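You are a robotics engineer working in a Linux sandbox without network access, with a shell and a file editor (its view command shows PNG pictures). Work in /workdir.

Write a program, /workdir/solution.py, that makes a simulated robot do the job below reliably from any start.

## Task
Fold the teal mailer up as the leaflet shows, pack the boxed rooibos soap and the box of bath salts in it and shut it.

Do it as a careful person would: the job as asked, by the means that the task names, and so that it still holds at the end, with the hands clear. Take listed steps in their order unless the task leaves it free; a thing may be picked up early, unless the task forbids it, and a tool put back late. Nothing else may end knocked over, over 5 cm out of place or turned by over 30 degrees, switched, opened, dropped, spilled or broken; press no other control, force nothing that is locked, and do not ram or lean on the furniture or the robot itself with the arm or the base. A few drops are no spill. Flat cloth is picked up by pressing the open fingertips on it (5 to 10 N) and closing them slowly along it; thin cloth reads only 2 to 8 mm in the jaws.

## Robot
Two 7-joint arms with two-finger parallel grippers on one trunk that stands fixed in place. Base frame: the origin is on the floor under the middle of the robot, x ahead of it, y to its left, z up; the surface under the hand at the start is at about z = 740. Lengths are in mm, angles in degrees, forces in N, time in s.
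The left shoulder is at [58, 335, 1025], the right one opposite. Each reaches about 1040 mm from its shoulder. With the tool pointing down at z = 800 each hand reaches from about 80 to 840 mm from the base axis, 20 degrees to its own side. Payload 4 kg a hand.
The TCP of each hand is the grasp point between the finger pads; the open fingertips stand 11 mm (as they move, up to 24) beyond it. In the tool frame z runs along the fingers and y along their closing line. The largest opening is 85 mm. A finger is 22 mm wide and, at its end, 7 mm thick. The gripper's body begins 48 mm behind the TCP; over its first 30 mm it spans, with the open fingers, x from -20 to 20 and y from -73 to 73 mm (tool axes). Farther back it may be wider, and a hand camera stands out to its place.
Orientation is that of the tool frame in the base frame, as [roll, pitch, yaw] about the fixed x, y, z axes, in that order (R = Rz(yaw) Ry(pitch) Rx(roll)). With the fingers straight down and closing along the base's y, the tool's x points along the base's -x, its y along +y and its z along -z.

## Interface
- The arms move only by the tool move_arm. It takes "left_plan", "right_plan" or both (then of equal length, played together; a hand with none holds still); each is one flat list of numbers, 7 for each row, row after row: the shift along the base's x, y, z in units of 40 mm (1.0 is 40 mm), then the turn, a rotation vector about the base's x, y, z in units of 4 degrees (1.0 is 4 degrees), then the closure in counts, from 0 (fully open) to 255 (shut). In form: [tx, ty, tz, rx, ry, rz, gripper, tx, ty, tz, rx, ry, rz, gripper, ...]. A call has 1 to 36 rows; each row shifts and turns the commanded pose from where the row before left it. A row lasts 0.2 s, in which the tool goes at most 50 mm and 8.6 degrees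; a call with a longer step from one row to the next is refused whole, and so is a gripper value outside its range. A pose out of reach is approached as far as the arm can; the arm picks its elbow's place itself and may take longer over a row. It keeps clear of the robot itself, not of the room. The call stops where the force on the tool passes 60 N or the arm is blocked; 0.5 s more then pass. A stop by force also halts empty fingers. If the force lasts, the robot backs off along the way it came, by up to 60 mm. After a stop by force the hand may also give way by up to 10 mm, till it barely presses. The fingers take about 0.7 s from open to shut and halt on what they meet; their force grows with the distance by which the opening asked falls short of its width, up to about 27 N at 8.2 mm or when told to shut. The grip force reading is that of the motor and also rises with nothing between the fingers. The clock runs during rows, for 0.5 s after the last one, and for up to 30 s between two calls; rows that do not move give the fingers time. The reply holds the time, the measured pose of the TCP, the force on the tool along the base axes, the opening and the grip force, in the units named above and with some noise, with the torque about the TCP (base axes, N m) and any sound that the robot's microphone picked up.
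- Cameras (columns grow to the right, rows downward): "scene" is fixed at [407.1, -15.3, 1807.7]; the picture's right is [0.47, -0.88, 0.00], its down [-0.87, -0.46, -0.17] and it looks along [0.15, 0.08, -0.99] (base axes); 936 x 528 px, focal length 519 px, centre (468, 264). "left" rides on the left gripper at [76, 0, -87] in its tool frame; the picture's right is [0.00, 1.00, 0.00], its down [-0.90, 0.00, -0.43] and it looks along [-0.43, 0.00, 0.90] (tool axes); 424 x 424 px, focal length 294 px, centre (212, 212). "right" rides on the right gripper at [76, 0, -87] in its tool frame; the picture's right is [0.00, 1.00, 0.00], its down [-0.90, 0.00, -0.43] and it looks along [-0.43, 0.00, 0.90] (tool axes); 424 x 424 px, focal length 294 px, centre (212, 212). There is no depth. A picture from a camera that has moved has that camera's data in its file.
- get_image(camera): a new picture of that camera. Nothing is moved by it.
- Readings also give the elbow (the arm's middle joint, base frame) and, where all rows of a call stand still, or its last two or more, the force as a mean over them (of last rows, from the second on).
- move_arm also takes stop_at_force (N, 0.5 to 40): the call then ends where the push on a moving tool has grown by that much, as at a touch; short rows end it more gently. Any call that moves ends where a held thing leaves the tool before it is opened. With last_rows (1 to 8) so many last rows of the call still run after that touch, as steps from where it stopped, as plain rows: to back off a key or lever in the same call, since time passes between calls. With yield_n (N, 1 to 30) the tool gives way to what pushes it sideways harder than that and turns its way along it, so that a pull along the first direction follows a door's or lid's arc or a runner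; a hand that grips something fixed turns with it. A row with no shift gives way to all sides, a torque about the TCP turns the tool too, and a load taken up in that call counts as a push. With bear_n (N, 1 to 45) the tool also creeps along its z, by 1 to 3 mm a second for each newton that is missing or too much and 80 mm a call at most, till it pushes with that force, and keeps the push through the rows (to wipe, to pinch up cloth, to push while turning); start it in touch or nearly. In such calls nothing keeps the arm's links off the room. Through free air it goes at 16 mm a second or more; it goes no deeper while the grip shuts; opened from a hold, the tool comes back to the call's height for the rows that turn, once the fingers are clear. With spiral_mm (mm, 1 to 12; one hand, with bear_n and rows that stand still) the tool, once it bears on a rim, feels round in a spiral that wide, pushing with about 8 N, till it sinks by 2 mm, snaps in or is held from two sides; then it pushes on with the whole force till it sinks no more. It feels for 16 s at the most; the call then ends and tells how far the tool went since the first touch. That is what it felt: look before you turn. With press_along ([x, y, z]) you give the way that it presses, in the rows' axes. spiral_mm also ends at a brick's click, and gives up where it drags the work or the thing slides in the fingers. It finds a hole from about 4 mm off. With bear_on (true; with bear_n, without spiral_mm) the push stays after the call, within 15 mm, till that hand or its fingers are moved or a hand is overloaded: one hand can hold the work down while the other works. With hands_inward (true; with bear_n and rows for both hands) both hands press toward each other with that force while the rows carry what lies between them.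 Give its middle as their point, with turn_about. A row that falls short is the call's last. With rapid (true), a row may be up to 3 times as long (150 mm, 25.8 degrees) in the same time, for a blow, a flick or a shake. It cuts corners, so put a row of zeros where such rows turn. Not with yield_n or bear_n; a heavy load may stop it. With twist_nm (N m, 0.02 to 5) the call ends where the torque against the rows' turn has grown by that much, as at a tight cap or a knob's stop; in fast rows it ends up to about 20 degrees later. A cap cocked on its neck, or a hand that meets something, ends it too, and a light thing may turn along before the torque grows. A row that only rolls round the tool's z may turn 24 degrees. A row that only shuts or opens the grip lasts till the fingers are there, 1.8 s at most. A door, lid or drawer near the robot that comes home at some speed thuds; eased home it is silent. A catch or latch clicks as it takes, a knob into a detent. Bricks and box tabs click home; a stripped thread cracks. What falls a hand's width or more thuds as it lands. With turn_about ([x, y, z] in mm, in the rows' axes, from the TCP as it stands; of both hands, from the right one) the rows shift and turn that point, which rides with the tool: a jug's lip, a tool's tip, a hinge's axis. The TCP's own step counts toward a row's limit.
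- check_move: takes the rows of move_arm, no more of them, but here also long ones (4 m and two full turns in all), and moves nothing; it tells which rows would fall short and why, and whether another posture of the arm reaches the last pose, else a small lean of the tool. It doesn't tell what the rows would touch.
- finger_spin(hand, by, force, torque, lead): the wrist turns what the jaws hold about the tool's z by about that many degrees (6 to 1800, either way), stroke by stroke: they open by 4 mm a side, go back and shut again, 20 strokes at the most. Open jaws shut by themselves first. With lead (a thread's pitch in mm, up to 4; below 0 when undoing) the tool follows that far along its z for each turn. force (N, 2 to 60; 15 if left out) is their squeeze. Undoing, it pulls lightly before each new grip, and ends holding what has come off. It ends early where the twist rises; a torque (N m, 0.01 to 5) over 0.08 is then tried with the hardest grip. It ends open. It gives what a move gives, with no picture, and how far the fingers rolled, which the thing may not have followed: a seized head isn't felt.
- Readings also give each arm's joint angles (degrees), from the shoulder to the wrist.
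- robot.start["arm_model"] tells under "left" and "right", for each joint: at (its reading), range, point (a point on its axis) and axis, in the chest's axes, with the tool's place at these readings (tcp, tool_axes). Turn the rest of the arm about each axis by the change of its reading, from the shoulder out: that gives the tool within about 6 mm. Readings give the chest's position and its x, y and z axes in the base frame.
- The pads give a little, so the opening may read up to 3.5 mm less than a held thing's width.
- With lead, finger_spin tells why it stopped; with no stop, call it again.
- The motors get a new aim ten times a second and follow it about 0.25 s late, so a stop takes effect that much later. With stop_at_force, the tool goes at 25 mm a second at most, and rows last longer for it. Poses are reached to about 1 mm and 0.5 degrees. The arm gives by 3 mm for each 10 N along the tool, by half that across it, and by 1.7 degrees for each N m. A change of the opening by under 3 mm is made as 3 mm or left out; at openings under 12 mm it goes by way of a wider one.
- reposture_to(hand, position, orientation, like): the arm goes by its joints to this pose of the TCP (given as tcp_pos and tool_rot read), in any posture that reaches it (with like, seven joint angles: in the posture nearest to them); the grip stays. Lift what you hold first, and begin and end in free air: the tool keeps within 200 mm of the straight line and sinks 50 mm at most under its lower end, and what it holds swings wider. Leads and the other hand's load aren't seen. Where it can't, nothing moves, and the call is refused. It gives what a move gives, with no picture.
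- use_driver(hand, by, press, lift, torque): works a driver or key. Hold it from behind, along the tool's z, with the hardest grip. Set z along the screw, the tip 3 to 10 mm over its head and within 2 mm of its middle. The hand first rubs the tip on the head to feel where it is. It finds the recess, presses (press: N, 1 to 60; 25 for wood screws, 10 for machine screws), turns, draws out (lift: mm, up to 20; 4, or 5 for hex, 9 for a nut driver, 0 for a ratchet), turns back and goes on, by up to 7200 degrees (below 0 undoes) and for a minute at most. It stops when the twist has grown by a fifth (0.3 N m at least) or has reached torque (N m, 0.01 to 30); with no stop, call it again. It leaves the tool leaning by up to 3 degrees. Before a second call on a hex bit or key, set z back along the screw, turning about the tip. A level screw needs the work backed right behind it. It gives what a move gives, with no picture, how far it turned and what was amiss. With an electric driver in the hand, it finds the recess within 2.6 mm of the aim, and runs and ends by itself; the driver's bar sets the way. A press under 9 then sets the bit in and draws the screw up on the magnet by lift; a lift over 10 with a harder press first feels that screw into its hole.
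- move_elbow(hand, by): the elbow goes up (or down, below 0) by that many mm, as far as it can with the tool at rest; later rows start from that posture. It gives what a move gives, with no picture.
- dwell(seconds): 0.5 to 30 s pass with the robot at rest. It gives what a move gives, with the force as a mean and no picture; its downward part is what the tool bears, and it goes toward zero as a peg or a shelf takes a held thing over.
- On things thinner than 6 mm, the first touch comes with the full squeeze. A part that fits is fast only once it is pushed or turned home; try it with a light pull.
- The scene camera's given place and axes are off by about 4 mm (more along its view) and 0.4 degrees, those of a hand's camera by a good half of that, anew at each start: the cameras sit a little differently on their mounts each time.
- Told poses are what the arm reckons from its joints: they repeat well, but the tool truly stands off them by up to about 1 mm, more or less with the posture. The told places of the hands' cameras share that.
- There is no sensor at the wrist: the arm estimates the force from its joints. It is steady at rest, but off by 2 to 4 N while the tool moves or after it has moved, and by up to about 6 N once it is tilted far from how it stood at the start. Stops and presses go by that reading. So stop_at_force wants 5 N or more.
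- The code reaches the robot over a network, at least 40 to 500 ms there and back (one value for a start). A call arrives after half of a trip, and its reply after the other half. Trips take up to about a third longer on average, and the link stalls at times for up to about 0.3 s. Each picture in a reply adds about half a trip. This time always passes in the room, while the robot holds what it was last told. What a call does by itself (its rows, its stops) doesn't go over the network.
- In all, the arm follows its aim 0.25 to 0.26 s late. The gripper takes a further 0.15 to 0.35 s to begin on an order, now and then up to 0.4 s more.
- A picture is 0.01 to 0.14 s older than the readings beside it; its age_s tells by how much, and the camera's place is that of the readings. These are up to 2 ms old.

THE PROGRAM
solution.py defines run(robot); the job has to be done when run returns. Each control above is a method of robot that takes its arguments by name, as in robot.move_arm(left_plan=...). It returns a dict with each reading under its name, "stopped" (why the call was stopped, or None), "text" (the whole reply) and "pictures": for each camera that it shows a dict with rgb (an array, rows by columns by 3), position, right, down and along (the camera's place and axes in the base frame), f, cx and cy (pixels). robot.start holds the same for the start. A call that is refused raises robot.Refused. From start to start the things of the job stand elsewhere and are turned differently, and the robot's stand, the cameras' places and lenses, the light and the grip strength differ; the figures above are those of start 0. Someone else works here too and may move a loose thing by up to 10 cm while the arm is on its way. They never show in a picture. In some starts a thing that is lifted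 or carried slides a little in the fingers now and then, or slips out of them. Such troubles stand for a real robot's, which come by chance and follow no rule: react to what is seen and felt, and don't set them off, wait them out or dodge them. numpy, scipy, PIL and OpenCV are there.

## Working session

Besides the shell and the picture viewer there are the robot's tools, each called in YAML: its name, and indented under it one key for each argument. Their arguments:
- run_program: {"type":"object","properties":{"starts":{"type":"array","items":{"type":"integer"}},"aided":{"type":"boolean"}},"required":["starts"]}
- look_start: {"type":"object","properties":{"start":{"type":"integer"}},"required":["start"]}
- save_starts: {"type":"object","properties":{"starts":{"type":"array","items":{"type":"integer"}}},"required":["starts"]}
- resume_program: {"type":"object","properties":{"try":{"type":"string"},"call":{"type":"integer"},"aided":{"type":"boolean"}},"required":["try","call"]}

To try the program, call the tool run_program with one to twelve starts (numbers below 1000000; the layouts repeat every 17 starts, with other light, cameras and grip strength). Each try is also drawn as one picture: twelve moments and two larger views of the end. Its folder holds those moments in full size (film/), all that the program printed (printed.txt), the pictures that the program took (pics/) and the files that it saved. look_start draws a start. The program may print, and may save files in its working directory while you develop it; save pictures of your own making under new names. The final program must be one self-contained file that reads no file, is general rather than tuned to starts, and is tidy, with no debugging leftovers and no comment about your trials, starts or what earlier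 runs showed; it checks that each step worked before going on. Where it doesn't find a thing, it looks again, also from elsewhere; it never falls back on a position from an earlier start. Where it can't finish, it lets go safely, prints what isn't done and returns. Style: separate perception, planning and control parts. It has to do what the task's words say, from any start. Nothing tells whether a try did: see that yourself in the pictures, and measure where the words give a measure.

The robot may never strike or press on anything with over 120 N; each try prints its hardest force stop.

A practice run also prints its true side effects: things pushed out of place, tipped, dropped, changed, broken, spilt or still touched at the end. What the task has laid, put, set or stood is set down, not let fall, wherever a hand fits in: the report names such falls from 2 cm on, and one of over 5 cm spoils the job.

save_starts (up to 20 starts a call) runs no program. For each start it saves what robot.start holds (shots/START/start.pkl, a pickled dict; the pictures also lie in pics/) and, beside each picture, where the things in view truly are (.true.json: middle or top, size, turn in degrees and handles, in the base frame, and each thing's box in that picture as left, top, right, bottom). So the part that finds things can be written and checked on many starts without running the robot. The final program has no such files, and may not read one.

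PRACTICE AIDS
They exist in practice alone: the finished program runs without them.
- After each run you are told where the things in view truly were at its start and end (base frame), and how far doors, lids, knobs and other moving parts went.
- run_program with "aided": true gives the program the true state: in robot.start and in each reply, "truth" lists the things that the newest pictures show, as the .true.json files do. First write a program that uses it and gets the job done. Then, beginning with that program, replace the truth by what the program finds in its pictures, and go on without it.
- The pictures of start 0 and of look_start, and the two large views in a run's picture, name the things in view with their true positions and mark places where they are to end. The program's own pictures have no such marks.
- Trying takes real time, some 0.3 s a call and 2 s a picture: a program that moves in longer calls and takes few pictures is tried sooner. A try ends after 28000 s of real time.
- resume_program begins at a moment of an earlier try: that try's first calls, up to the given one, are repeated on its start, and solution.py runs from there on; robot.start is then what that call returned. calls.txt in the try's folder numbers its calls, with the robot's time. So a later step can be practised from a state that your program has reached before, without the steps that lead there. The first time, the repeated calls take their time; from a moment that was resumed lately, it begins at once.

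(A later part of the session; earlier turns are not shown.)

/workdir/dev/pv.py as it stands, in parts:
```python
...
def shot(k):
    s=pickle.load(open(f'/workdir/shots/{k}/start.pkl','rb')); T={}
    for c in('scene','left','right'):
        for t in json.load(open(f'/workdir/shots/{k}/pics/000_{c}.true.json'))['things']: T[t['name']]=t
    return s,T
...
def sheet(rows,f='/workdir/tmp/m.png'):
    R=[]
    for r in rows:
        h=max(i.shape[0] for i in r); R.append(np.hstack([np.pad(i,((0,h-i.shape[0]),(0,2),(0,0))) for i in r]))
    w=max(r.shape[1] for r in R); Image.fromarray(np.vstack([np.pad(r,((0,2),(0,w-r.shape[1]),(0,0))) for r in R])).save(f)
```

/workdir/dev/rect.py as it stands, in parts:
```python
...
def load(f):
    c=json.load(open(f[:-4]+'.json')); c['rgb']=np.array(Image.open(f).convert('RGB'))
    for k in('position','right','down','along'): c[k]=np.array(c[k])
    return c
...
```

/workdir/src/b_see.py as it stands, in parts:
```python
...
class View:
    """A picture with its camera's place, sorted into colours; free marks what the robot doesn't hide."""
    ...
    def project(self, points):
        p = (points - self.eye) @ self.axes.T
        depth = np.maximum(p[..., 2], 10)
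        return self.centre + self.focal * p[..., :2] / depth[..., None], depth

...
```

```bash
cd /workdir && cat dev/e9.py dev/dbg.py dev/res.py dev/resume.py dev/model.py dev/pv.py tmp/t2.py dev/fake.py
```

```text
EDGE={0:405,1:345,2:395,3:300,4:295,5:410,6:300,7:295,8:400,9:305,10:300,11:345,12:350,13:350,14:400,15:300,16:395}
BX={0:612,1:580,2:576,3:494,4:487,5:554,6:425,7:532,8:610,9:419,10:527,11:499,12:585,13:486,14:530,15:475,16:667}
def both(J,upd=False): peek(J,'left'); peek(J,'right'); peek(J,upd=upd)
def need(J,**k):
    if FAKE: return
    T=J.arms.robot.truth
    for n,lo in k.items():
        v=T['teal mailer '+n.replace('_',' ')]['now']
        if v<lo: print('FAILED',n,v); raise Trouble
def run(robot):
    try: go(robot)
    except Trouble: pass
def go(robot):
    J=begin(robot)
    if FAKE: goal=Frame(*FAKE[:2],-90); top=goal.origin[1]-245
    else:
        b=J.arms.robot.truth['toiletries board']; k=min(BX,key=lambda k:abs(BX[k]-b['centre'][0]))
        top=b['centre'][1]+abs(65*sin(b['yaw']))+abs(90*cos(b['yaw'])); print('layout',k,b)
        goal=Frame(np.clip(EDGE[k]+125,465,500),max(top+245,190),-90)
    J.square(goal)
    J.front_wall(); both(J); need(J,front_wall=60); J.raise_lid()
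    J.back_wall(); peek(J,'left'); need(J,back_wall=60)
    walls={-1:78,1:72}
    J.ears('left',walls); peek(J,'left')
    J.swap('left'); peek(J,'right')
    J.ears('right',walls); both(J,True)
    J.crease_side('right'); peek(J,'right'); J.raise_side('right'); peek(J,'right'); need(J,right_outer_wall=25); J.clamp_ears('left'); J.roll_side('right'); need(J,right_wall_top=75)
    J.carry(Frame(545,max(130,top+135),-90)); both(J,True)
    J.crease_side('left'); peek(J,'left'); J.raise_side('left'); peek(J,'left'); need(J,left_outer_wall=25)
    J.roll_side('left'); need(J,left_wall_top=75)
    J.clear_hands(); both(J)
    J.pack(goods(J,SOAP),-30); J.pack(goods(J,SALTS),32); both(J)
    J.bend_tuck(); J.fold_wing('left'); J.pass_tuck(); J.fold_wing('right'); J.shut_lid()

# ---- development aids
import json,sys
FAKE=None
np.set_printoptions(precision=1,suppress=True,linewidth=200)
class Spy:
    def __init__(s,robot):
        s.robot=robot; s.Refused=robot.Refused; s.start=dict(robot.start); s.n=RESUME['call'] if RESUME else 0; s.job=None; s.fresh={}; s.truth={}; s.note(robot.start); s.pics=[]
        if 'left_tcp_pos' not in s.start: s.start.update(robot.dwell(seconds=0.5)); s.n+=1
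        if 'arm_model' not in s.start: s.start['arm_model']=ARM_MODEL
    def note(s,r):
        if r.get('truth'): s.fresh={x['name']:x for x in r['truth']}; s.truth.update(s.fresh)
    def move_arm(s,**k):
        s.n+=1; r=s.robot.move_arm(**k)
        extra=[l[:200] for l in r['text'].split('\n') if l and not l.startswith(('left_','right_','chest','time_s','left joints','right joints'))]
        extra=[l for l in extra if not l.startswith('stops so far')]
        if extra: print('  TXT',extra)
        if s.job:
            J=s.job
            with open('aims.jsonl','a') as f: f.write(json.dumps(dict(n=s.n,stopped=bool(r['stopped']),frame=[*J.frame.origin[:2],J.frame.yaw],aim={h:[list(a[0]),list(a[1].as_quat()),float(a[2])] for h,a in J.arms.aim.items()}))+'\n')
        return r
    def reposture_to(s,**k):
        s.n+=1; r=s.robot.reposture_to(**k); return r
    def move_elbow(s,**k):
        s.n+=1; r=s.robot.move_elbow(**k); print('  elbow',r['time_s'],r[k['hand']+'_elbow'],r['text'].split('\n')[0][:150]); return r
    def dwell(s,**k): s.n+=1; return s.robot.dwell(**k)
    def get_image(s,camera):
        s.n+=1; r=s.robot.get_image(camera=camera); s.note(r)
        if r.get('truth'):
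            with open('truth.jsonl','a') as f: f.write(json.dumps(dict(n=s.n,cam=camera,truth=r['truth']))+'\n')
        return r
    def __getattr__(s,k): return getattr(s.robot,k)
    def fit(s):
        M={'front wall':(0,-59),'back wall':(0,59),'left outer wall':(-98.2,0),'right outer wall':(98.2,0)}
        a=[];b=[];T=s.fresh
        for n,p in M.items():
            if 'teal mailer '+n in T: a.append(p); b.append(T['teal mailer '+n]['pivot'][:2])
        if 'teal mailer' in T: a.append((0,0)); b.append(T['teal mailer']['centre'][:2])
        for n,t in T.items():
            if 'now' in t and t['centre'][2]<742.5:
                k=n[12:]; sg=-1 if 'left' in k else 1; k=k.replace('left ','').replace('right ','')
                c={'front ear':(121.2,-89.2),'back ear':(121.2,89.2),'outer wall':(130,0),'wall top':(164.8,0),'inner wall':(199.1,0),'lid wing':(110.3,180.1),'lid':(0,179.5),'tuck flap':(0,264.9),'front wall':(0,-90.4),'back wall':(0,90.6)}[k]
                a.append((sg*c[0],c[1])); b.append(t['centre'][:2])
        if len(a)<2: return None
        a=np.array(a)@[1,1j]; b=np.array(b)@[1,1j]; r=np.sum((b-b.mean())*np.conj(a-a.mean())); r/=abs(r); o=b.mean()-r*a.mean()
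        return Frame(o.real,o.imag,np.degrees(np.angle(r)))
    def angles(s):
        sh=lambda n:''.join(w[0] for w in n.split()[2:]) if n.split()[2]!='lid' else 'lid'
        return ' '.join(f"{sh(n)}={t['now']:.0f}" for n,t in sorted(s.fresh.items()) if 'now' in t and abs(t['now'])>1.5)
def say(J,tag,hands=HANDS,q=False):
    A=J.arms; F=J.frame
    for h in hands:
        p,R=A.measured(h); i=F.rot.inv()
        print(f"{tag} #{A.robot.n} t={A.state['time_s']} {h[0]}",F.local(A.tip(h)),'e',i.apply(p-A.aim[h][0]),'F',i.apply(A.force(h)),'w',A.opening(h),np.round(A.state[h+'_joint angles']).astype(int) if q else '')
def peek(J,cam='scene',upd=False):
    S=J.arms.robot; S.get_image(camera=cam); F=S.fit(); old=J.frame
    print('  see',cam,f"{old.local(F.origin)[:2]} {F.yaw-old.yaw:.1f}" if F else None,S.angles())
    if upd and F: J.frame=F
def begin(robot):
    S=Spy(robot); J=Job(S); S.job=J
    if FAKE: J.frame=Frame(*FAKE[2:5]) if len(FAKE)>2 else Frame(*FAKE[:2],-90); S.job=None
    elif RESUME and RESUME.get('aim'):
        J.frame=Frame(*RESUME['frame']); J.arms.aim={h:(np.array(a[0]),Rot.from_quat(a[1]),a[2]) for h,a in RESUME['aim'].items()}
        if S.fit() and RESUME.get('upd'): J.frame=S.fit()
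    else: J.frame=S.fit()
    return J
def goods(J,name):
    if FAKE: return (vec(573,-173,757),-58,(82,52,19)) if 'soap' in name else (vec(652,-125,757),-58,(100,46,18))
    t=J.arms.robot.truth[name]; return np.array(t['centre'])+[0,0,.4],t['yaw'],t['size']
SOAP,SALTS='boxed rooibos soap','box of bath salts'
"""usage: res.py [try call [upd]] : writes dev/resume.py"""
import sys,json,os
R=None
if len(sys.argv)>1:
    t,c=sys.argv[1],int(sys.argv[2]); R=dict(call=c,upd=len(sys.argv)>3); f=f'/workdir/runs/{t}/aims.jsonl'
    if os.path.exists(f):
        L=[json.loads(l) for l in open(f)]; L=[l for l in L if l['n']<=c]
        if L and not L[-1]['stopped']: R.update(aim=L[-1]['aim'],frame=L[-1]['frame'])
open('/workdir/dev/resume.py','w').write(f'RESUME={R!r}\n'); print('aims' if R and 'aim' in R else 'no aims')
RESUME={'call': 86, 'upd': False, 'aim': {'left': [[461.07410111309264, 288.8857618167874, 809.5042100287277], [-0.7058989251382924, -0.7083125775309961, -4.337163654345729e-17, -4.322384295960835e-17], 16.49142186674085], 'right': [[472.9487323887814, 94.94215652032896, 786.719501502452], [0.9396912521888878, 0.0016037827686790629, 0.3420196451970905, -0.0005837291900281372], 6.0]}, 'frame': [463.33203890780385, 189.90988400995715, -89.80442534829156]}
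ARM_MODEL={'left': {'at': [-27.08, 33.95, -53.8, 84.61, 27.79, 75.43, 150.94], 'range': [[-175.0, 175.0], [-126.0, 126.0], [-175.0, 175.0], [2.0, 145.0], [-175.0, 175.0], [-117.0, 117.0], [-175.0, 175.0]], 'point': [[60.0, 330.0, -128.4], [57.6, 334.8, 0.0], [159.3, 394.0, 174.5], [261.8, 442.2, 351.9], [436.2, 339.0, 302.6], [525.8, 289.2, 276.1], [525.9, 289.0, 108.6]], 'axis': [[0.0, 0.0, -1.0], [-0.4553, 0.8903, 0.0], [0.4972, 0.2543, 0.8295], [0.3271, 0.8306, -0.4507], [0.8468, -0.4694, -0.2504], [0.485, 0.8745, 0.0008], [0.0014, 0.0002, -1.0]], 'slides': [False, False, False, False, False, False, False], 'tcp': [526.1, 289.1, -33.4], 'tool_axes': [[-1.0, -0.0008, -0.0014], [-0.0008, 1.0, 0.0002], [0.0014, 0.0002, -1.0]]}, 'right': {'at': [-7.23, 33.42, -44.45, 82.53, 23.69, 73.66, 140.86], 'range': [[-175.0, 175.0], [-126.0, 126.0], [-175.0, 175.0], [2.0, 145.0], [-175.0, 175.0], [-117.0, 117.0], [-175.0, 175.0]], 'point': [[60.0, -330.0, -128.4], [59.3, -335.3, 0.0], [173.5, -356.2, 175.6], [285.3, -365.8, 353.6], [437.3, -234.7, 297.5], [516.1, -170.4, 267.7], [516.0, -170.2, 100.2]], 'axis': [[0.0, 0.0, 1.0], [0.1259, 0.992, 0.0], [-0.5464, 0.0693, -0.8346], [-0.49, 0.7817, 0.3857], [-0.7444, -0.6055, 0.2814], [-0.6309, 0.7758, 0.0003], [0.0001, -0.0002, 1.0]], 'slides': [False, False, False, False, False, False, False], 'tcp': [515.9, -170.2, -41.8], 'tool_axes': [[-1.0, 0.0003, 0.0001], [0.0003, 1.0, 0.0002], [-0.0001, 0.0002, -1.0]]}}
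import sys,json,pickle,glob,time
exec(open('/workdir/src/a_geo.py').read()); exec(open('/workdir/src/b_see.py').read())
from PIL import Image
np.set_printoptions(precision=1,suppress=True,linewidth=200)
def shot(k):
    s=pickle.load(open(f'/workdir/shots/{k}/start.pkl','rb')); T={}
    for c in('scene','left','right'):
        for t in json.load(open(f'/workdir/shots/{k}/pics/000_{c}.true.json'))['things']: T[t['name']]=t
    return s,T
def paint(v,rgb,faces=None,s=1):
    im=rgb.astype(float)*0.6
    for c,col in(('teal',(0,110,110)),('green',(0,160,0)),('orange',(160,0,0)),('wood',(90,90,0)),('pale',(30,30,70))): im[v.colours[c]]+=col
    im[~v.free]=rgb[~v.free]*0.7+(50,0,50)
    im=cv2.resize(np.clip(im,0,255).astype(np.uint8),None,fx=s,fy=s,interpolation=cv2.INTER_AREA if s<1 else cv2.INTER_LINEAR)
    for f in faces or []: cv2.polylines(im,[np.round(((v.project(f)[0]+.5)*s-.5)*16).astype(np.int32)],True,(255,255,0),1,cv2.LINE_AA,4)
    return im
def sheet(rows,f='/workdir/tmp/m.png'):
    R=[]
    for r in rows:
        h=max(i.shape[0] for i in r); R.append(np.hstack([np.pad(i,((0,h-i.shape[0]),(0,2),(0,0))) for i in r]))
    w=max(r.shape[1] for r in R); Image.fromarray(np.vstack([np.pad(r,((0,2),(0,w-r.shape[1]),(0,0))) for r in R])).save(f)
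exec(open('/workdir/dev/pv.py').read())
EDGE={0:405,1:345,2:395,3:300,4:295,5:410,6:300,7:295,8:400,9:305,10:300,11:345,12:350,13:350,14:400,15:300,16:395}
for k in range(17):
    s,T=shot(k); m=T['teal mailer']; F=Frame(*m['centre'][:2],m['yaw']); t=time.time()
    V={c:View(p,s,np.zeros(6)) for c,p in s['pictures'].items()}; vs=list(V.values())
    f,sc=find_blank(vs); g,sh=fit_mailer([V['left'],V['right']],f,{}); h,sh2=fit_mailer([V['scene']],f,{})
    b,sb=find_board(vs); B=T['toiletries board']
    e=lambda f:f"{F.local(f.origin)[:2]} {(f.yaw-F.yaw+180)%360-180:.1f}"
    print(k,'coarse',e(f),'%.2f'%sc,'hand',e(g),'%.2f'%sh,'scene',e(h),'%.2f'%sh2,'board',b.origin[:2]-B['centre'][:2],round((b.yaw-B['yaw']+90)%180-90),'%.2f'%sb,'edge',table_edge(vs)-EDGE[k],'%.1fs'%(time.time()-t))
"""usage: fake.py start cx cy [yaw] : runs solution.py on a kinematic stand-in and reports reach and joint margins"""
import sys,pickle,json,numpy as np
from scipy.spatial.transform import Rotation as Rot
exec(open('/workdir/dev/kin.py').read())
class Fake:
    class Refused(Exception): pass
    def __init__(s,k):
        s.start=pickle.load(open(f'/workdir/shots/{k}/start.pkl','rb')); s.K={h:Kin(s.start,h) for h in('left','right')}
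        s.q={h:np.array(s.start[h+'_joint angles']) for h in s.K}; s.t=0; s.w={h:85 for h in s.K}
        s.P={h:(np.array(s.start[h+'_tcp_pos']),Rot.from_euler('xyz',s.start[h+'_tool_rot'],degrees=True)) for h in s.K}
    def state(s):
        r=dict(stopped=None,text='',time_s=round(s.t,1))
        for h in s.K:
            r.update({h+'_tcp_pos':s.P[h][0],h+'_tool_rot':s.P[h][1].as_euler('xyz',degrees=True),h+'_opening':s.w[h],h+'_contact_force':np.zeros(3),h+'_joint angles':s.q[h],h+'_finger_force':0})
        return r
    def move_arm(s,**k):
        import traceback
        n=0
        for h in s.K:
            if h+'_plan' not in k: continue
            rows=np.array(k[h+'_plan']).reshape(-1,7); n=len(rows); worst=0; marg=np.full(7,999.)
            for r in rows:
                assert np.linalg.norm(r[:3])*40<=50.01 and np.linalg.norm(r[3:6])*4<=24
                s.P[h]=(s.P[h][0]+r[:3]*40,Rot.from_rotvec(np.radians(r[3:6]*4))*s.P[h][1]); s.w[h]=(255-r[6])/3
                if np.abs(r[:6]).max()>0:
                    s.q[h],e,_=s.K[h].ik(*s.P[h],s.q[h],it=20,null=0.05); worst=max(worst,e)
                marg=np.minimum(marg,np.minimum(s.q[h]-s.K[h].lim[:,0],s.K[h].lim[:,1]-s.q[h]))
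            import os
            if worst>1 or marg.min()<12 or any(f.name in os.environ.get('V','').split() for f in traceback.extract_stack()):
                fr=[f for f in traceback.extract_stack() if f.name not in('move','move_arm')][-1]
                print(f'  !! {fr.name}:{fr.lineno} {h} short {worst:.0f} margin J{marg.argmin()+1}={marg.min():.0f}',np.round(s.q[h]).astype(int))
        s.t+=n*0.2+0.8
        return s.state()
    def reposture_to(s,hand,position,orientation,like):
        s.P[hand]=(np.array(position),Rot.from_euler('xyz',orientation,degrees=True)); s.q[hand],e,_=s.K[hand].ik(*s.P[hand],like); print('  reposture',hand,np.round(s.q[hand]),round(e)); return s.state()
    def move_elbow(s,hand,by):
        K=s.K[hand]; q=s.q[hand]
        for i in range(150):
            x,Q,P,A=K.fk(q); J=np.vstack([np.cross(A,x-P).T/300,A.T]); n=np.linalg.svd(J)[2][-1]
            g=(K.fk(q+n)[2][3,2]-K.fk(q-n)[2][3,2])
            if abs(g)<0.1: break
            q=K.ik(*s.P[hand],q+2*n*np.sign(g),it=3)[0]
        s.q[hand]=q; return dict(s.state(),**{hand+'_elbow':np.round(K.fk(q)[2][3])})
    def dwell(s,seconds): s.t+=seconds; return s.state()
    def get_image(s,camera): return dict(pictures={camera:None})
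if __name__=='__main__':
    g={}; exec(open('/workdir/solution.py').read(),g); R=Fake(int(sys.argv[1])); a=list(map(float,sys.argv[2:]))
    g['say']=lambda *a,**k:None; g['peek']=lambda *a,**k:None; g["FAKE"]=a; g["RESUME"]=None
    g['run'](R); print('time',R.t)
```

```bash
cd /workdir && ls runs | tail -30 && ls runs/053_start3 runs/053_start3/pics | head -120 && cat runs/053_start3/printed.txt | cut -c1-220 | head -150
```

```text
029_start0
030_start0
031_start0
032_start0
033_start0
034_start0
035_start0
036_start0
037_start0
038_start0
039_start1
039_start3
039_start8
040_start3
041_start1
041_start3
041_start8
042_start3
043_start3
044_start3
045_start3
045_start8
046_start3
047_start3
048_start3
049_start3
050_start3
051_start3
052_start3
053_start3
runs/053_start3:
aims.jsonl
calls.txt
film
film.png
pics
printed.txt
solution.py
truth.jsonl

runs/053_start3/pics:
113_scene.json
113_scene.png
116_scene.json
116_scene.png
118_scene.json
118_scene.png
121_scene.json
121_scene.png
125_left.json
125_left.png
126_right.json
126_right.png
127_scene.json
127_scene.png
130_scene.json
130_scene.png
132_scene.json
132_scene.png
133_left.json
133_left.png
135_scene.json
135_scene.png
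137_scene.json
137_scene.png
139_scene.json
139_scene.png
141_scene.json
141_scene.png
142_left.json
142_left.png
144_scene.json
144_scene.png
146_scene.json
146_scene.png
148_scene.json
148_scene.png
151_scene.json
151_scene.png
153_scene.json
153_scene.png
157_scene.json
157_scene.png
158_left.json
158_left.png
159_right.json
159_right.png
160_scene.json
160_scene.png
163_right.json
163_right.png
166_scene.json
166_scene.png
169_right.json
169_right.png
172_scene.json
172_scene.png
173_left.json
173_left.png
174_right.json
174_right.png
175_scene.json
175_scene.png
177_scene.json
177_scene.png
179_scene.json
179_scene.png
181_scene.json
181_scene.png
183_scene.json
183_scene.png
185_scene.json
185_scene.png
187_scene.json
187_scene.png
190_scene.json
190_scene.png
192_scene.json
192_scene.png
194_scene.json
194_scene.png
196_scene.json
196_scene.png
198_left.json
198_left.png
200_scene.json
200_scene.png
201_left.json
201_left.png
203_scene.json
203_scene.png
205_scene.json
205_scene.png
207_scene.json
207_scene.png
209_scene.json
209_scene.png
210_left.json
210_left.png
211_right.json
211_right.png
  see scene [2.6 3.6] 1.5 bw=91 fw=91 lbe=79 lfe=79 lid=-6 riw=126 row=90 rwt=47
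  TXT ['heard: click, click']
down #89 t=202.5 r [95.2 24.8 16.4] e [-5.   4.8 30. ] F [ 2.2  2.9 43.9] w 9.6 
  see scene [-0.1  5.9] 0.0 bw=91 fw=91 lbe=79 lfe=80 lid=-5 riw=88 row=90 rwt=92
off #91 t=206.1 r [93.4 24.3 31.4] e [-1.1 -0.7  1.4] F [-0.1  3.3 -4.5] w 24.8 
  see scene [0.3 6.5] 0.1 bw=91 fw=91 lbe=79 lfe=80 lid=-5 riw=88 row=90 rwt=92
carried #94 t=213.0 l [-232.    -2.9  100.2] e [-1.   0.1  0.2] F [-1.5  0.8  0.8] w 0.0 [ 22  40  43  96 -31  57 -60]
carried #94 t=213.0 r [ 94.3 -19.8  96.5] e [-0.1  0.3  1.5] F [-0.2  2.1 -3.6] w 25.6 [  16   66  -72  105  106   87 -121]
  see scene [-0.8  6.2] 0.4 bw=91 fw=91 lbe=79 lfe=80 lid=-5 riw=89 row=90 rwt=90
  elbow 221.2 [343.9, -195.9, 1305.0] time_s: 221.2
hold #98 t=223.3 l [-231.2   -8.   100.6] e [-0.9 -0.4  0.6] F [-1.4  0.7  0.7] w 0.0 [ 22  40  43  96 -31  57 -60]
hold #98 t=223.3 r [ 29.7 -12.3   5.3] e [-5.7  5.7 24.6] F [ 1.8  0.4 29.3] w 0.0 [  26   56  -16   77   -4   37 -120]
  see left [-0.  -0.3] -0.1 bw=91 fw=89 lbe=79 lfe=80 lid=-5 riw=89 row=90 rwt=90
  see right [-0.  -0.3] -0.1 bw=91 fw=88 lbe=79 lfe=80 lid=-5 row=90 rwt=90
  see scene [-0.  -0.3] -0.1 bw=91 fw=88 lbe=79 lfe=80 lid=-5 row=90 rwt=90
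push #103 t=231.4 l [-212.    -3.6   54. ] e [-5.5  1.8  4.8] F [-8.5  2.8  7.6] w 0.0 [ 38  49  49  97 -26  50 -73]
  see scene [ 0. -0.] 0.0 bw=91 fw=88 lbe=79 lfe=80 liw=52 lwt=7 lid=-5 row=90 rwt=90
creased #105 t=233.6 l [-261.8   -2.4   39.9] e [-0.9  0.3  0.3] F [-0.5  0.6  0.4] w 0.0 
  see scene [ 0. -0.] 0.0 bw=91 fw=88 lbe=79 lfe=80 liw=24 lid=-5 row=90 rwt=90
  see left [ 0. -0.] 0.0 bw=91 fw=88 lbe=79 lfe=80 liw=24 lid=-5 row=90 rwt=90
pinch #108 t=241.2 l [-191.6  -27.7   33.4] e [2.1 0.2 1.2] F [3.9 2.1 3. ] w 2.9 [-30  52  -8  94 -36  58  50]
  see scene [ 0.2 -0. ] 0.1 bw=91 fw=88 lbe=79 lfe=80 liw=39 low=3 lwt=7 lid=-5 row=90 rwt=90
100 #110 t=244.4 l [-163.1  -27.1   41.7] e [3.3 0.  1.4] F [ 5.4 -1.7  0.1] w 3.2 
  see scene [ 0.2 -0. ] 0.1 bw=91 fw=88 lbe=79 lfe=80 liw=85 low=2 lwt=10 lid=-5 row=90 rwt=90
lifted #112 t=249.7 l [-97.1 -26.9 110.6] e [-1.9  0.7 -0.1] F [-2.2 -1.  -9.8] w 2.9 [ 40  38  29  92  -4  58 -14]
  see scene [0.2 0.2] -0.2 bw=88 fw=88 lfe=89 liw=22 low=83 lid=-5 row=90 rwt=90
off #114 t=253.6 l [-156.5  -26.7  135.6] e [-1.3  1.2  0. ] F [0.1 1.6 0. ] w 49.6 
  see scene [ 0.2 -0. ] 0.1 bw=88 fw=88 lbe=84 lfe=84 liw=41 low=41 lid=-5 row=90 rwt=90
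  see left [ 0.2 -0. ] 0.1 bw=88 fw=88 lbe=84 lfe=84 liw=41 low=41 lid=-5 row=90 rwt=90
near #117 t=259.3 l [-107.5    8.2   71.3] e [-0.7  1.4  0.5] F [-1.9  3.3  3.3] w 80.3 [-59  72 -60 119 -44   3  94]
  see scene [ 0.2 -0. ] 0.1 bw=88 fw=88 lbe=89 lfe=89 liw=66 low=82 lwt=6 lid=-5 row=90 rwt=90
up #119 t=261.6 l [-80.   20.3  61.6] e [-1.2  1.8  0.9] F [-0.9  1.2  3.2] w 47.7 [-47  69 -68 130 -38 -36  71]
  see scene [ 0.2 -0. ] 0.1 bw=88 fw=88 lbe=89 lfe=89 liw=94 low=88 lwt=10 lid=-5 row=90 rwt=90
shut #121 t=266.6 l [-95.1  26.8  30.3] e [-0.1  1.7  2.2] F [0.8 0.1 3.5] w 9.1 [-21  64 -61 130 -51 -68  56]
  see scene [ 0.2 -0. ] 0.1 bw=88 fw=88 lbe=90 lfe=90 liw=121 low=90 lwt=58 lid=-5 row=90 rwt=90
  TXT ['heard: click, click', 'stopped in row 8 (left hand): the held thing left the tool; the commanded pose is now the measured one']
down #124 t=271.4 l [-95.4  25.6  16.3] e [ 2.7  8.  27.1] F [-4.1  7.3 49.1] w 9.6 
  see scene [-0.   0.4] -0.1 bw=89 fw=88 lbe=90 lfe=90 liw=86 low=90 lwt=94 lid=-5 row=90 rwt=90
off #126 t=274.1 l [-94.8  25.6  29.5] e [-0.4  0.3 -0.8] F [-1.4  2.  -1.2] w 24.8 
  see scene [-0.   0.2] 0.3 bw=89 fw=88 lbe=90 lfe=90 liw=86 low=90 lwt=93 lid=-5 row=90 rwt=90
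clear #129 t=292.6 l [-300.2   20.3  199.7] e [-0.2  0.3 -0.3] F [-0.4  1.2  2.5] w 0.0 [-52  59 -43  60 -10  89 -68]
clear #129 t=292.6 r [199.9 -20.  129. ] e [-0. -0. -1.] F [-0.8  0.5 -2.3] w 0.0 [  4  40 -32  85  14  55 -56]
  see scene [ 0.2 -0. ] 0.1 bw=89 fw=89 lbe=90 low=90 lwt=93 lid=-5 row=90 rwt=90
  see left [0.1 0.1] -0.1 bw=89 fw=89 lid=-5 rbe=90 rfe=90 riw=89 row=90 rwt=90
  see right [0.1 0.1] -0.1 bw=89 fw=89 lid=-5 rbe=90 rfe=90 riw=89 row=90 rwt=90
  see scene [0.1 0.1] -0.1 bw=89 fw=89 lid=-5 rbe=90 rfe=90 riw=89 row=90 rwt=90
grip #134 t=298.8 r [326.3 -88.3  13. ] e [-0.5 -0.7 -1.6] F [-0.3  1.2 -1.8] w 52.0 [-21  63 -68 109  68  63 -32]
17.9
in #135 t=306.3 r [-31.1  -5.4   9.8] e [-1.1 -1.3 -2. ] F [-0.3  2.5 -2. ] w 52.0 [ 26  84 -83  45  79  86 110]
  see right [0. 0.] 0.0 bw=89 fw=89 liw=86 low=90 lwt=93 lid=-5 rbe=90 rfe=90 riw=89 row=90 rwt=90
out #137 t=310.3 r [199.8 -26.4 108.9] e [-0.2 -1.4 -1.2] F [ 0.5  3.7 -1.4] w 85.1 
  see scene [0.1 0.1] -0.1 bw=89 fw=89 lid=-5 rbe=90 rfe=90 riw=89 row=90 rwt=90
grip #139 t=316.0 r [391.5 -23.6  13.2] e [-0.8 -1.3 -1.6] F [-1.1 -0.9 -2.8] w 45.1 [  9  42   2 101  -2  37  38]
12.2
in #140 t=323.1 r [31.2 -5.5  9.4] e [-0.8 -1.4 -2.1] F [ 0.4  3.4 -1.6] w 45.1 [ 34  67 -27  49  29  72 124]
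  see right [-0.9 -0.1] 0.1 bw=89 fw=89 liw=86 low=90 lwt=93 lid=-5 rbe=90 rfe=90 riw=89 row=90 rwt=90
out #142 t=327.3 r [198.5 -26.7 107.9] e [-1.6 -1.7 -2. ] F [-0.4  3.2 -1.2] w 84.8 
  see scene [-1.  0.] 0.0 bw=89 fw=89 lid=-5 rbe=90 rfe=90 riw=89 row=90 rwt=90
  see left [0. 0.] 0.0 bw=89 fw=89 lid=-5 rbe=90 rfe=90 riw=89 row=90 rwt=90
  see right [0. 0.] 0.0 bw=89 fw=89 lid=-5 rbe=90 rfe=90 riw=89 row=90 rwt=90
  see scene [0. 0.] 0.0 bw=89 fw=89 lid=-5 rbe=90 rfe=90 riw=89 row=90 rwt=90
tuck #147 t=340.1 l [-187.9  104.5  133.6] e [-0.4  0.   0. ] F [-0.2  2.9  3.5] w 20.0 [-41  86 -48  42 -24  94 -68]
tuck #147 t=340.1 r [ 45.3  68.5 202.9] e [-1.6 -1.3 -1.9] F [-2.2  1.8 -0.8] w 3.2 [ 11  63   5  79 -96  84 -43]
  see scene [0.6 0.1] -0.2 bw=89 liw=86 low=90 lwt=93 lid=-3 rbe=90 riw=90 row=90 rwt=90
bent #149 t=344.1 r [ 45.2  39.6 177.5] e [-2.7 -2.2  6.1] F [0.2 3.6 7. ] w 3.2 [  14   65    8   91 -108   91   68]
  see scene [0.2 1.1] -0.8 bw=89 low=90 lwt=93 rbe=90 rfe=90 riw=90 row=90 rwt=90 tf=94
rest #151 t=346.7 r [ 45.5  47.1 195.2] e [-2.2 -1.8  4.6] F [-2.2  3.9  4.2] w 3.2 
  see scene [0.5 0.8] -0.5 bw=89 low=90 lwt=93 lid=-2 rbe=90 rfe=90 riw=90 row=90 rwt=90 tf=50
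wing90 #153 t=350.3 l [-89.7  57.7 137.1] e [-0.9  0.8  0.3] F [-2.6  3.3  4.4] w 60.0 [-44  80 -50  70 -25  72 -63]
  see scene [ 1.3 -0.7] 0.6 bw=90 liw=86 llw=89 low=90 lwt=93 lid=-2 rbe=90 riw=90 row=90 rwt=90 tf=50
wing #155 t=353.6 l [-52.4  58.9 137. ] e [-0.3  0.3  0.2] F [-1.6  2.6  3.7] w 14.7 [-42  81 -52  73 -26  67 -63]
  see scene [1.2 0.8] -0.5 bw=90 liw=86 llw=160 low=90 lwt=93 lid=-3 rbe=90 riw=90 row=90 rwt=90 tf=50
off #157 t=359.4 l [-178.3   60.5  136.7] e [-1.   0.2 -0. ] F [0.  2.6 4.6] w 54.1 
  see scene [1.3 0.1] -0.3 bw=90 liw=86 llw=92 low=90 lwt=93 lid=-3 rbe=90 riw=90 row=90 rwt=90 tf=50
passed #160 t=367.7 l [-47.2  50.2 196.2] e [0.1 0.9 4.6] F [0.7 3.  9.5] w 3.2 [-50  85 -67  82 -19  58 -20]
passed #160 t=367.7 r [179.1  47.3 195.7] e [-0.9 -2.1 -1.1] F [-0.9  5.5 -3.4] w 24.8 [  1  61  10  90 -92  95  17]
  see scene [0.9 1.1] -0.8 bw=90 liw=86 llw=92 low=90 lwt=93 lid=-4 rbe=90 riw=90 row=90 rwt=90 tf=50
wing90 #162 t=372.3 r [ 88.8  55.4 135.7] e [-0.2 -1.6 -1.2] F [ 2.8  6.6 -3.8] w 60.8 [ 10  66  10  81 -94  86 -38]
  see scene [ 0.1 -0.8] -1.5 bw=90 liw=86 llw=92 lwt=93 lid=-4 rbe=90 rfe=90 riw=90 rlw=92 row=90 rwt=90 tf=51
wing #164 t=375.6 r [ 51.9  57.  135. ] e [-0.2 -1.6 -1.7] F [ 2.7  5.3 -2.4] w 16.0 [ 13  66   8  80 -96  83 -39]
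  see scene [-1.1 -0.9] -0.8 bw=90 liw=86 llw=92 lwt=93 lid=-5 rbe=90 rfe=90 riw=90 rlw=160 row=90 rwt=90 tf=51
off #166 t=381.6 r [175.2  58.8 135.8] e [-2.  -1.7 -0.8] F [ 0.9  5.7 -3.1] w 53.6 
  see scene [ 0.5 -0.9] -0.8 liw=86 llw=92 low=90 lwt=93 lid=-5 rbe=90 rfe=90 riw=90 rlw=92 row=90 rwt=90 tf=52
stop #168 t=387.1 l [-130.8   49.4  196.9] e [-0.8  0.2 -0. ] F [0.2 2.6 4.4] w 24.8 [-54  85 -65  74 -17  71 -22]
stop #168 t=387.1 r [54.1 70.  43.7] e [-0.9 -1.6 -1.3] F [-0.9  3.5 -2.2] w 0.0 [ 20  70  17  58 -72  77  12]
  see left [ 0.5 -1.7] -1.1 bw=90 fw=89 llw=92 low=90 lwt=93 lid=-5 rfe=90 riw=90 rlw=92 row=90 rwt=90 tf=49
above #170 t=394.4 l [ 39.7  64.4 220.6] e [-0.4  0.4  0.1] F [-0.5  1.5  0.4] w 44.0 [  3  61 -74  46  56 102  42]
above #170 t=394.4 r [54.1 69.6 43.5] e [-1.  -2.  -1.4] F [ 0.9  3.  -3.3] w 0.0 [ 21  70  18  58 -73  78  12]
  see scene [ 0.5 -1.8] -1.0 bw=90 fw=89 liw=86 llw=92 lwt=93 lid=-5 rfe=90 riw=90 rlw=92 row=90 rwt=90 tf=49
  see left [ 0.5 -1.7] -1.1 bw=90 fw=89 liw=86 llw=92 low=90 lwt=93 lid=-5 rfe=90 rlw=92 row=90 rwt=90 tf=49
146 #173 t=401.1 l [ 39.4 -23.5 106.2] e [-0.7  0.7  0.9] F [-0.1  0.8  2.2] w 25.6 
  see scene [ 0.7 -0.9] -0.8 bw=91 fw=90 lwt=93 lid=53 rfe=90 rlw=92 row=90 rwt=90 tf=120
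162 #175 t=403.4 l [ 39.1 -33.5  83.5] e [-0.8  0.5  1.2] F [ 0.4 -0.5  2.5] w 33.3 
  see scene [ 0.5 -0.1] -0.7 bw=91 fw=90 liw=87 low=90 lwt=93 lid=68 rfe=90 rlw=92 row=90 rwt=90 tf=119
home #177 t=407.1 l [ 39.1 -65.3  59. ] e [-0.8  0.9  1. ] F [-0.2  2.6  2.2] w 70.4 
home #177 t=407.1 r [54.2 69.5 43.5] e [-0.9 -2.1 -1.4] F [ 0.   3.7 -0.5] w 0.0 
  see scene [ 1.2 -5. ] -1.8 bw=91 fw=89 lid=88 rfe=90 rlw=92 row=90 rwt=90 tf=92
off #179 t=411.2 l [ 39.4 -65.7 169.3] e [-0.5  0.6  0.6] F [-0.8  1.4  0.1] w 70.1 
off #179 t=411.2 r [183.2  94.5 108.3] e [-1.9 -2.6 -1.6] F [-0.3  3.4 -0.6] w 0.0 
  see scene [ 1.1 -5.1] -1.7 bw=91 fw=89 liw=87 low=90 lwt=93 lid=88 rfe=90 rlw=92 row=90 rwt=90 tf=92
  see left [ 1.1 -5.1] -1.7 bw=91 fw=89 liw=87 low=90 lwt=93 lid=88 rfe=90 rlw=92 row=90 rwt=90 tf=92
  see right [ 1.1 -5.1] -1.7 bw=91 fw=89 liw=87 low=90 lwt=93 lid=88 rfe=90 rlw=92 row=90 rwt=90 tf=92
```

View /workdir/start0/pics/000_scene.png

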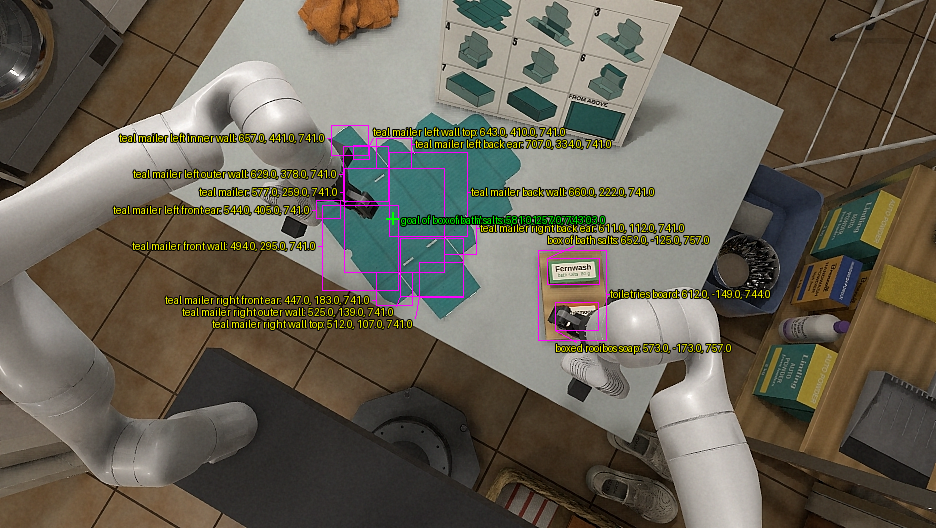

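```bash
cd /workdir && grep -A4 -h "^dragged.* r " runs/0{39,41,45}_start*/printed.txt | grep "see left" ; cat > tmp/t3.py <<'E'
exec(open('/workdir/dev/pv.py').read())
rows=[[],[],[]]
for i,k in enumerate((0,1,2,3,4,5,6,8,9,10,12,16)):
    s,T=shot(k); v=View(s['pictures']['right'],s,np.zeros(6)); rgb=s['pictures']['right']['rgb']
    c=v.project(np.array(T['toiletries board']['centre']))[0]; 
    x=int(np.clip(c[0]-130,0,424-260)); y=int(np.clip(c[1]-130,0,424-260))
    rows[i//4].append(rgb[y:y+260,x:x+260])
sheet(rows)
E
python3 tmp/t3.py; python3 - <<'E'
import json
for t in json.load(open('/workdir/shots/0/pics/000_right.true.json'))['things']: print(t)
E
```

```text
  see left [0.7 0.4] 0.2 
  see left [ 0.  -0.7] 0.1 
  see left [ 18.5 111.3] 57.2 
  see left [0.3 0.1] 0.3 
  see left [-0. -1.] 0.0 
  see left [-2.4 -0.9] 0.1 
  see left [ 0. -1.] -0.0 
  see left [-2.3 -0.9] 0.1 
{'name': 'teal mailer', 'centre': [577.0, 259.0, 741.0], 'size': [196.0, 118.0, 3.0], 'yaw': -113.0, 'tilt': 0, 'foot_top_z': [740.0, 743.0]}
{'name': 'boxed rooibos soap', 'centre': [573.0, -173.0, 757.0], 'size': [82.0, 52.0, 19.0], 'yaw': -58.0, 'tilt': 0, 'foot_top_z': [748.0, 767.0], 'box': [167, 162, 252, 236]}
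{'name': 'teal mailer inside', 'top': [581.0, 257.0, 743.0], 'size': [152.0, 91.0], 'yaw': -113.0}
{'name': 'box of bath salts', 'centre': [652.0, -125.0, 757.0], 'size': [100.0, 46.0, 18.0], 'yaw': -58.0, 'tilt': 0, 'foot_top_z': [748.0, 766.0], 'box': [205, 222, 292, 289]}
{'name': 'teal mailer front wall', 'centre': [494.0, 295.0, 741.0], 'moves': 'turns', 'axis': [0.4, 0.92, 0.0], 'pivot': [523.0, 282.0, 741.0], 'now': 0.0, 'shut_open': [90.0, 0.0]}
{'name': 'toiletries board', 'centre': [612.0, -149.0, 744.0], 'size': [130.0, 180.0, 8.0], 'yaw': -58.0, 'tilt': 0, 'foot_top_z': [740.0, 748.0], 'box': [144, 135, 306, 295]}
{'name': 'teal mailer left front ear', 'centre': [544.0, 405.0, 741.0], 'handles': [[556.0, 423.0, 741.0]], 'moves': 'turns', 'axis': [0.92, -0.4, 0.0], 'pivot': [531.0, 382.0, 741.0], 'now': -0.0, 'shut_open': [90.0, 0.0]}
{'name': 'teal mailer right front ear', 'centre': [447.0, 183.0, 741.0], 'handles': [[443.0, 162.0, 741.0]], 'moves': 'turns', 'axis': [-0.92, 0.4, 0.0], 'pivot': [456.0, 208.0, 741.0], 'now': -0.0, 'shut_open': [90.0, 0.0]}
{'name': 'teal mailer left outer wall', 'centre': [629.0, 378.0, 741.0], 'moves': 'turns', 'axis': [0.92, -0.4, 0.0], 'pivot': [616.0, 349.0, 741.0], 'now': -0.0, 'shut_open': [90.0, 0.0]}
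{'name': 'teal mailer right outer wall', 'centre': [525.0, 139.0, 741.0], 'moves': 'turns', 'axis': [-0.92, 0.4, 0.0], 'pivot': [538.0, 168.0, 741.0], 'now': -0.0, 'shut_open': [90.0, 0.0]}
{'name': 'teal mailer back wall', 'centre': [660.0, 222.0, 741.0], 'moves': 'turns', 'axis': [-0.4, -0.92, 0.0], 'pivot': [631.0, 235.0, 741.0], 'now': -0.0, 'shut_open': [90.0, 0.0]}
{'name': 'teal mailer left wall top', 'centre': [643.0, 410.0, 741.0], 'moves': 'turns', 'axis': [0.92, -0.4, 0.0], 'pivot': [641.0, 407.0, 741.0], 'now': 0.0, 'shut_open': [90.0, 0.0]}
{'name': 'teal mailer right wall top', 'centre': [512.0, 107.0, 741.0], 'moves': 'turns', 'axis': [-0.92, 0.4, 0.0], 'pivot': [513.0, 111.0, 741.0], 'now': 0.0, 'shut_open': [90.0, 0.0]}
{'name': 'teal mailer left back ear', 'centre': [707.0, 334.0, 741.0], 'handles': [[712.0, 355.0, 741.0]], 'moves': 'turns', 'axis': [0.92, -0.4, 0.0], 'pivot': [699.0, 309.0, 741.0], 'now': 0.0, 'shut_open': [90.0, 0.0]}
{'name': 'teal mailer right back ear', 'centre': [611.0, 112.0, 741.0], 'handles': [[599.0, 94.0, 741.0]], 'moves': 'turns', 'axis': [-0.92, 0.4, 0.0], 'pivot': [623.0, 135.0, 741.0], 'now': 0.0, 'shut_open': [90.0, 0.0], 'box': [410, 206, 424, 243]}
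{'name': 'teal mailer left inner wall', 'centre': [657.0, 441.0, 741.0], 'handles': [[666.0, 463.0, 741.0]], 'moves': 'turns', 'axis': [0.92, -0.4, 0.0], 'pivot': [644.0, 413.0, 741.0], 'now': 0.0, 'shut_open': [90.0, 0.0]}
```

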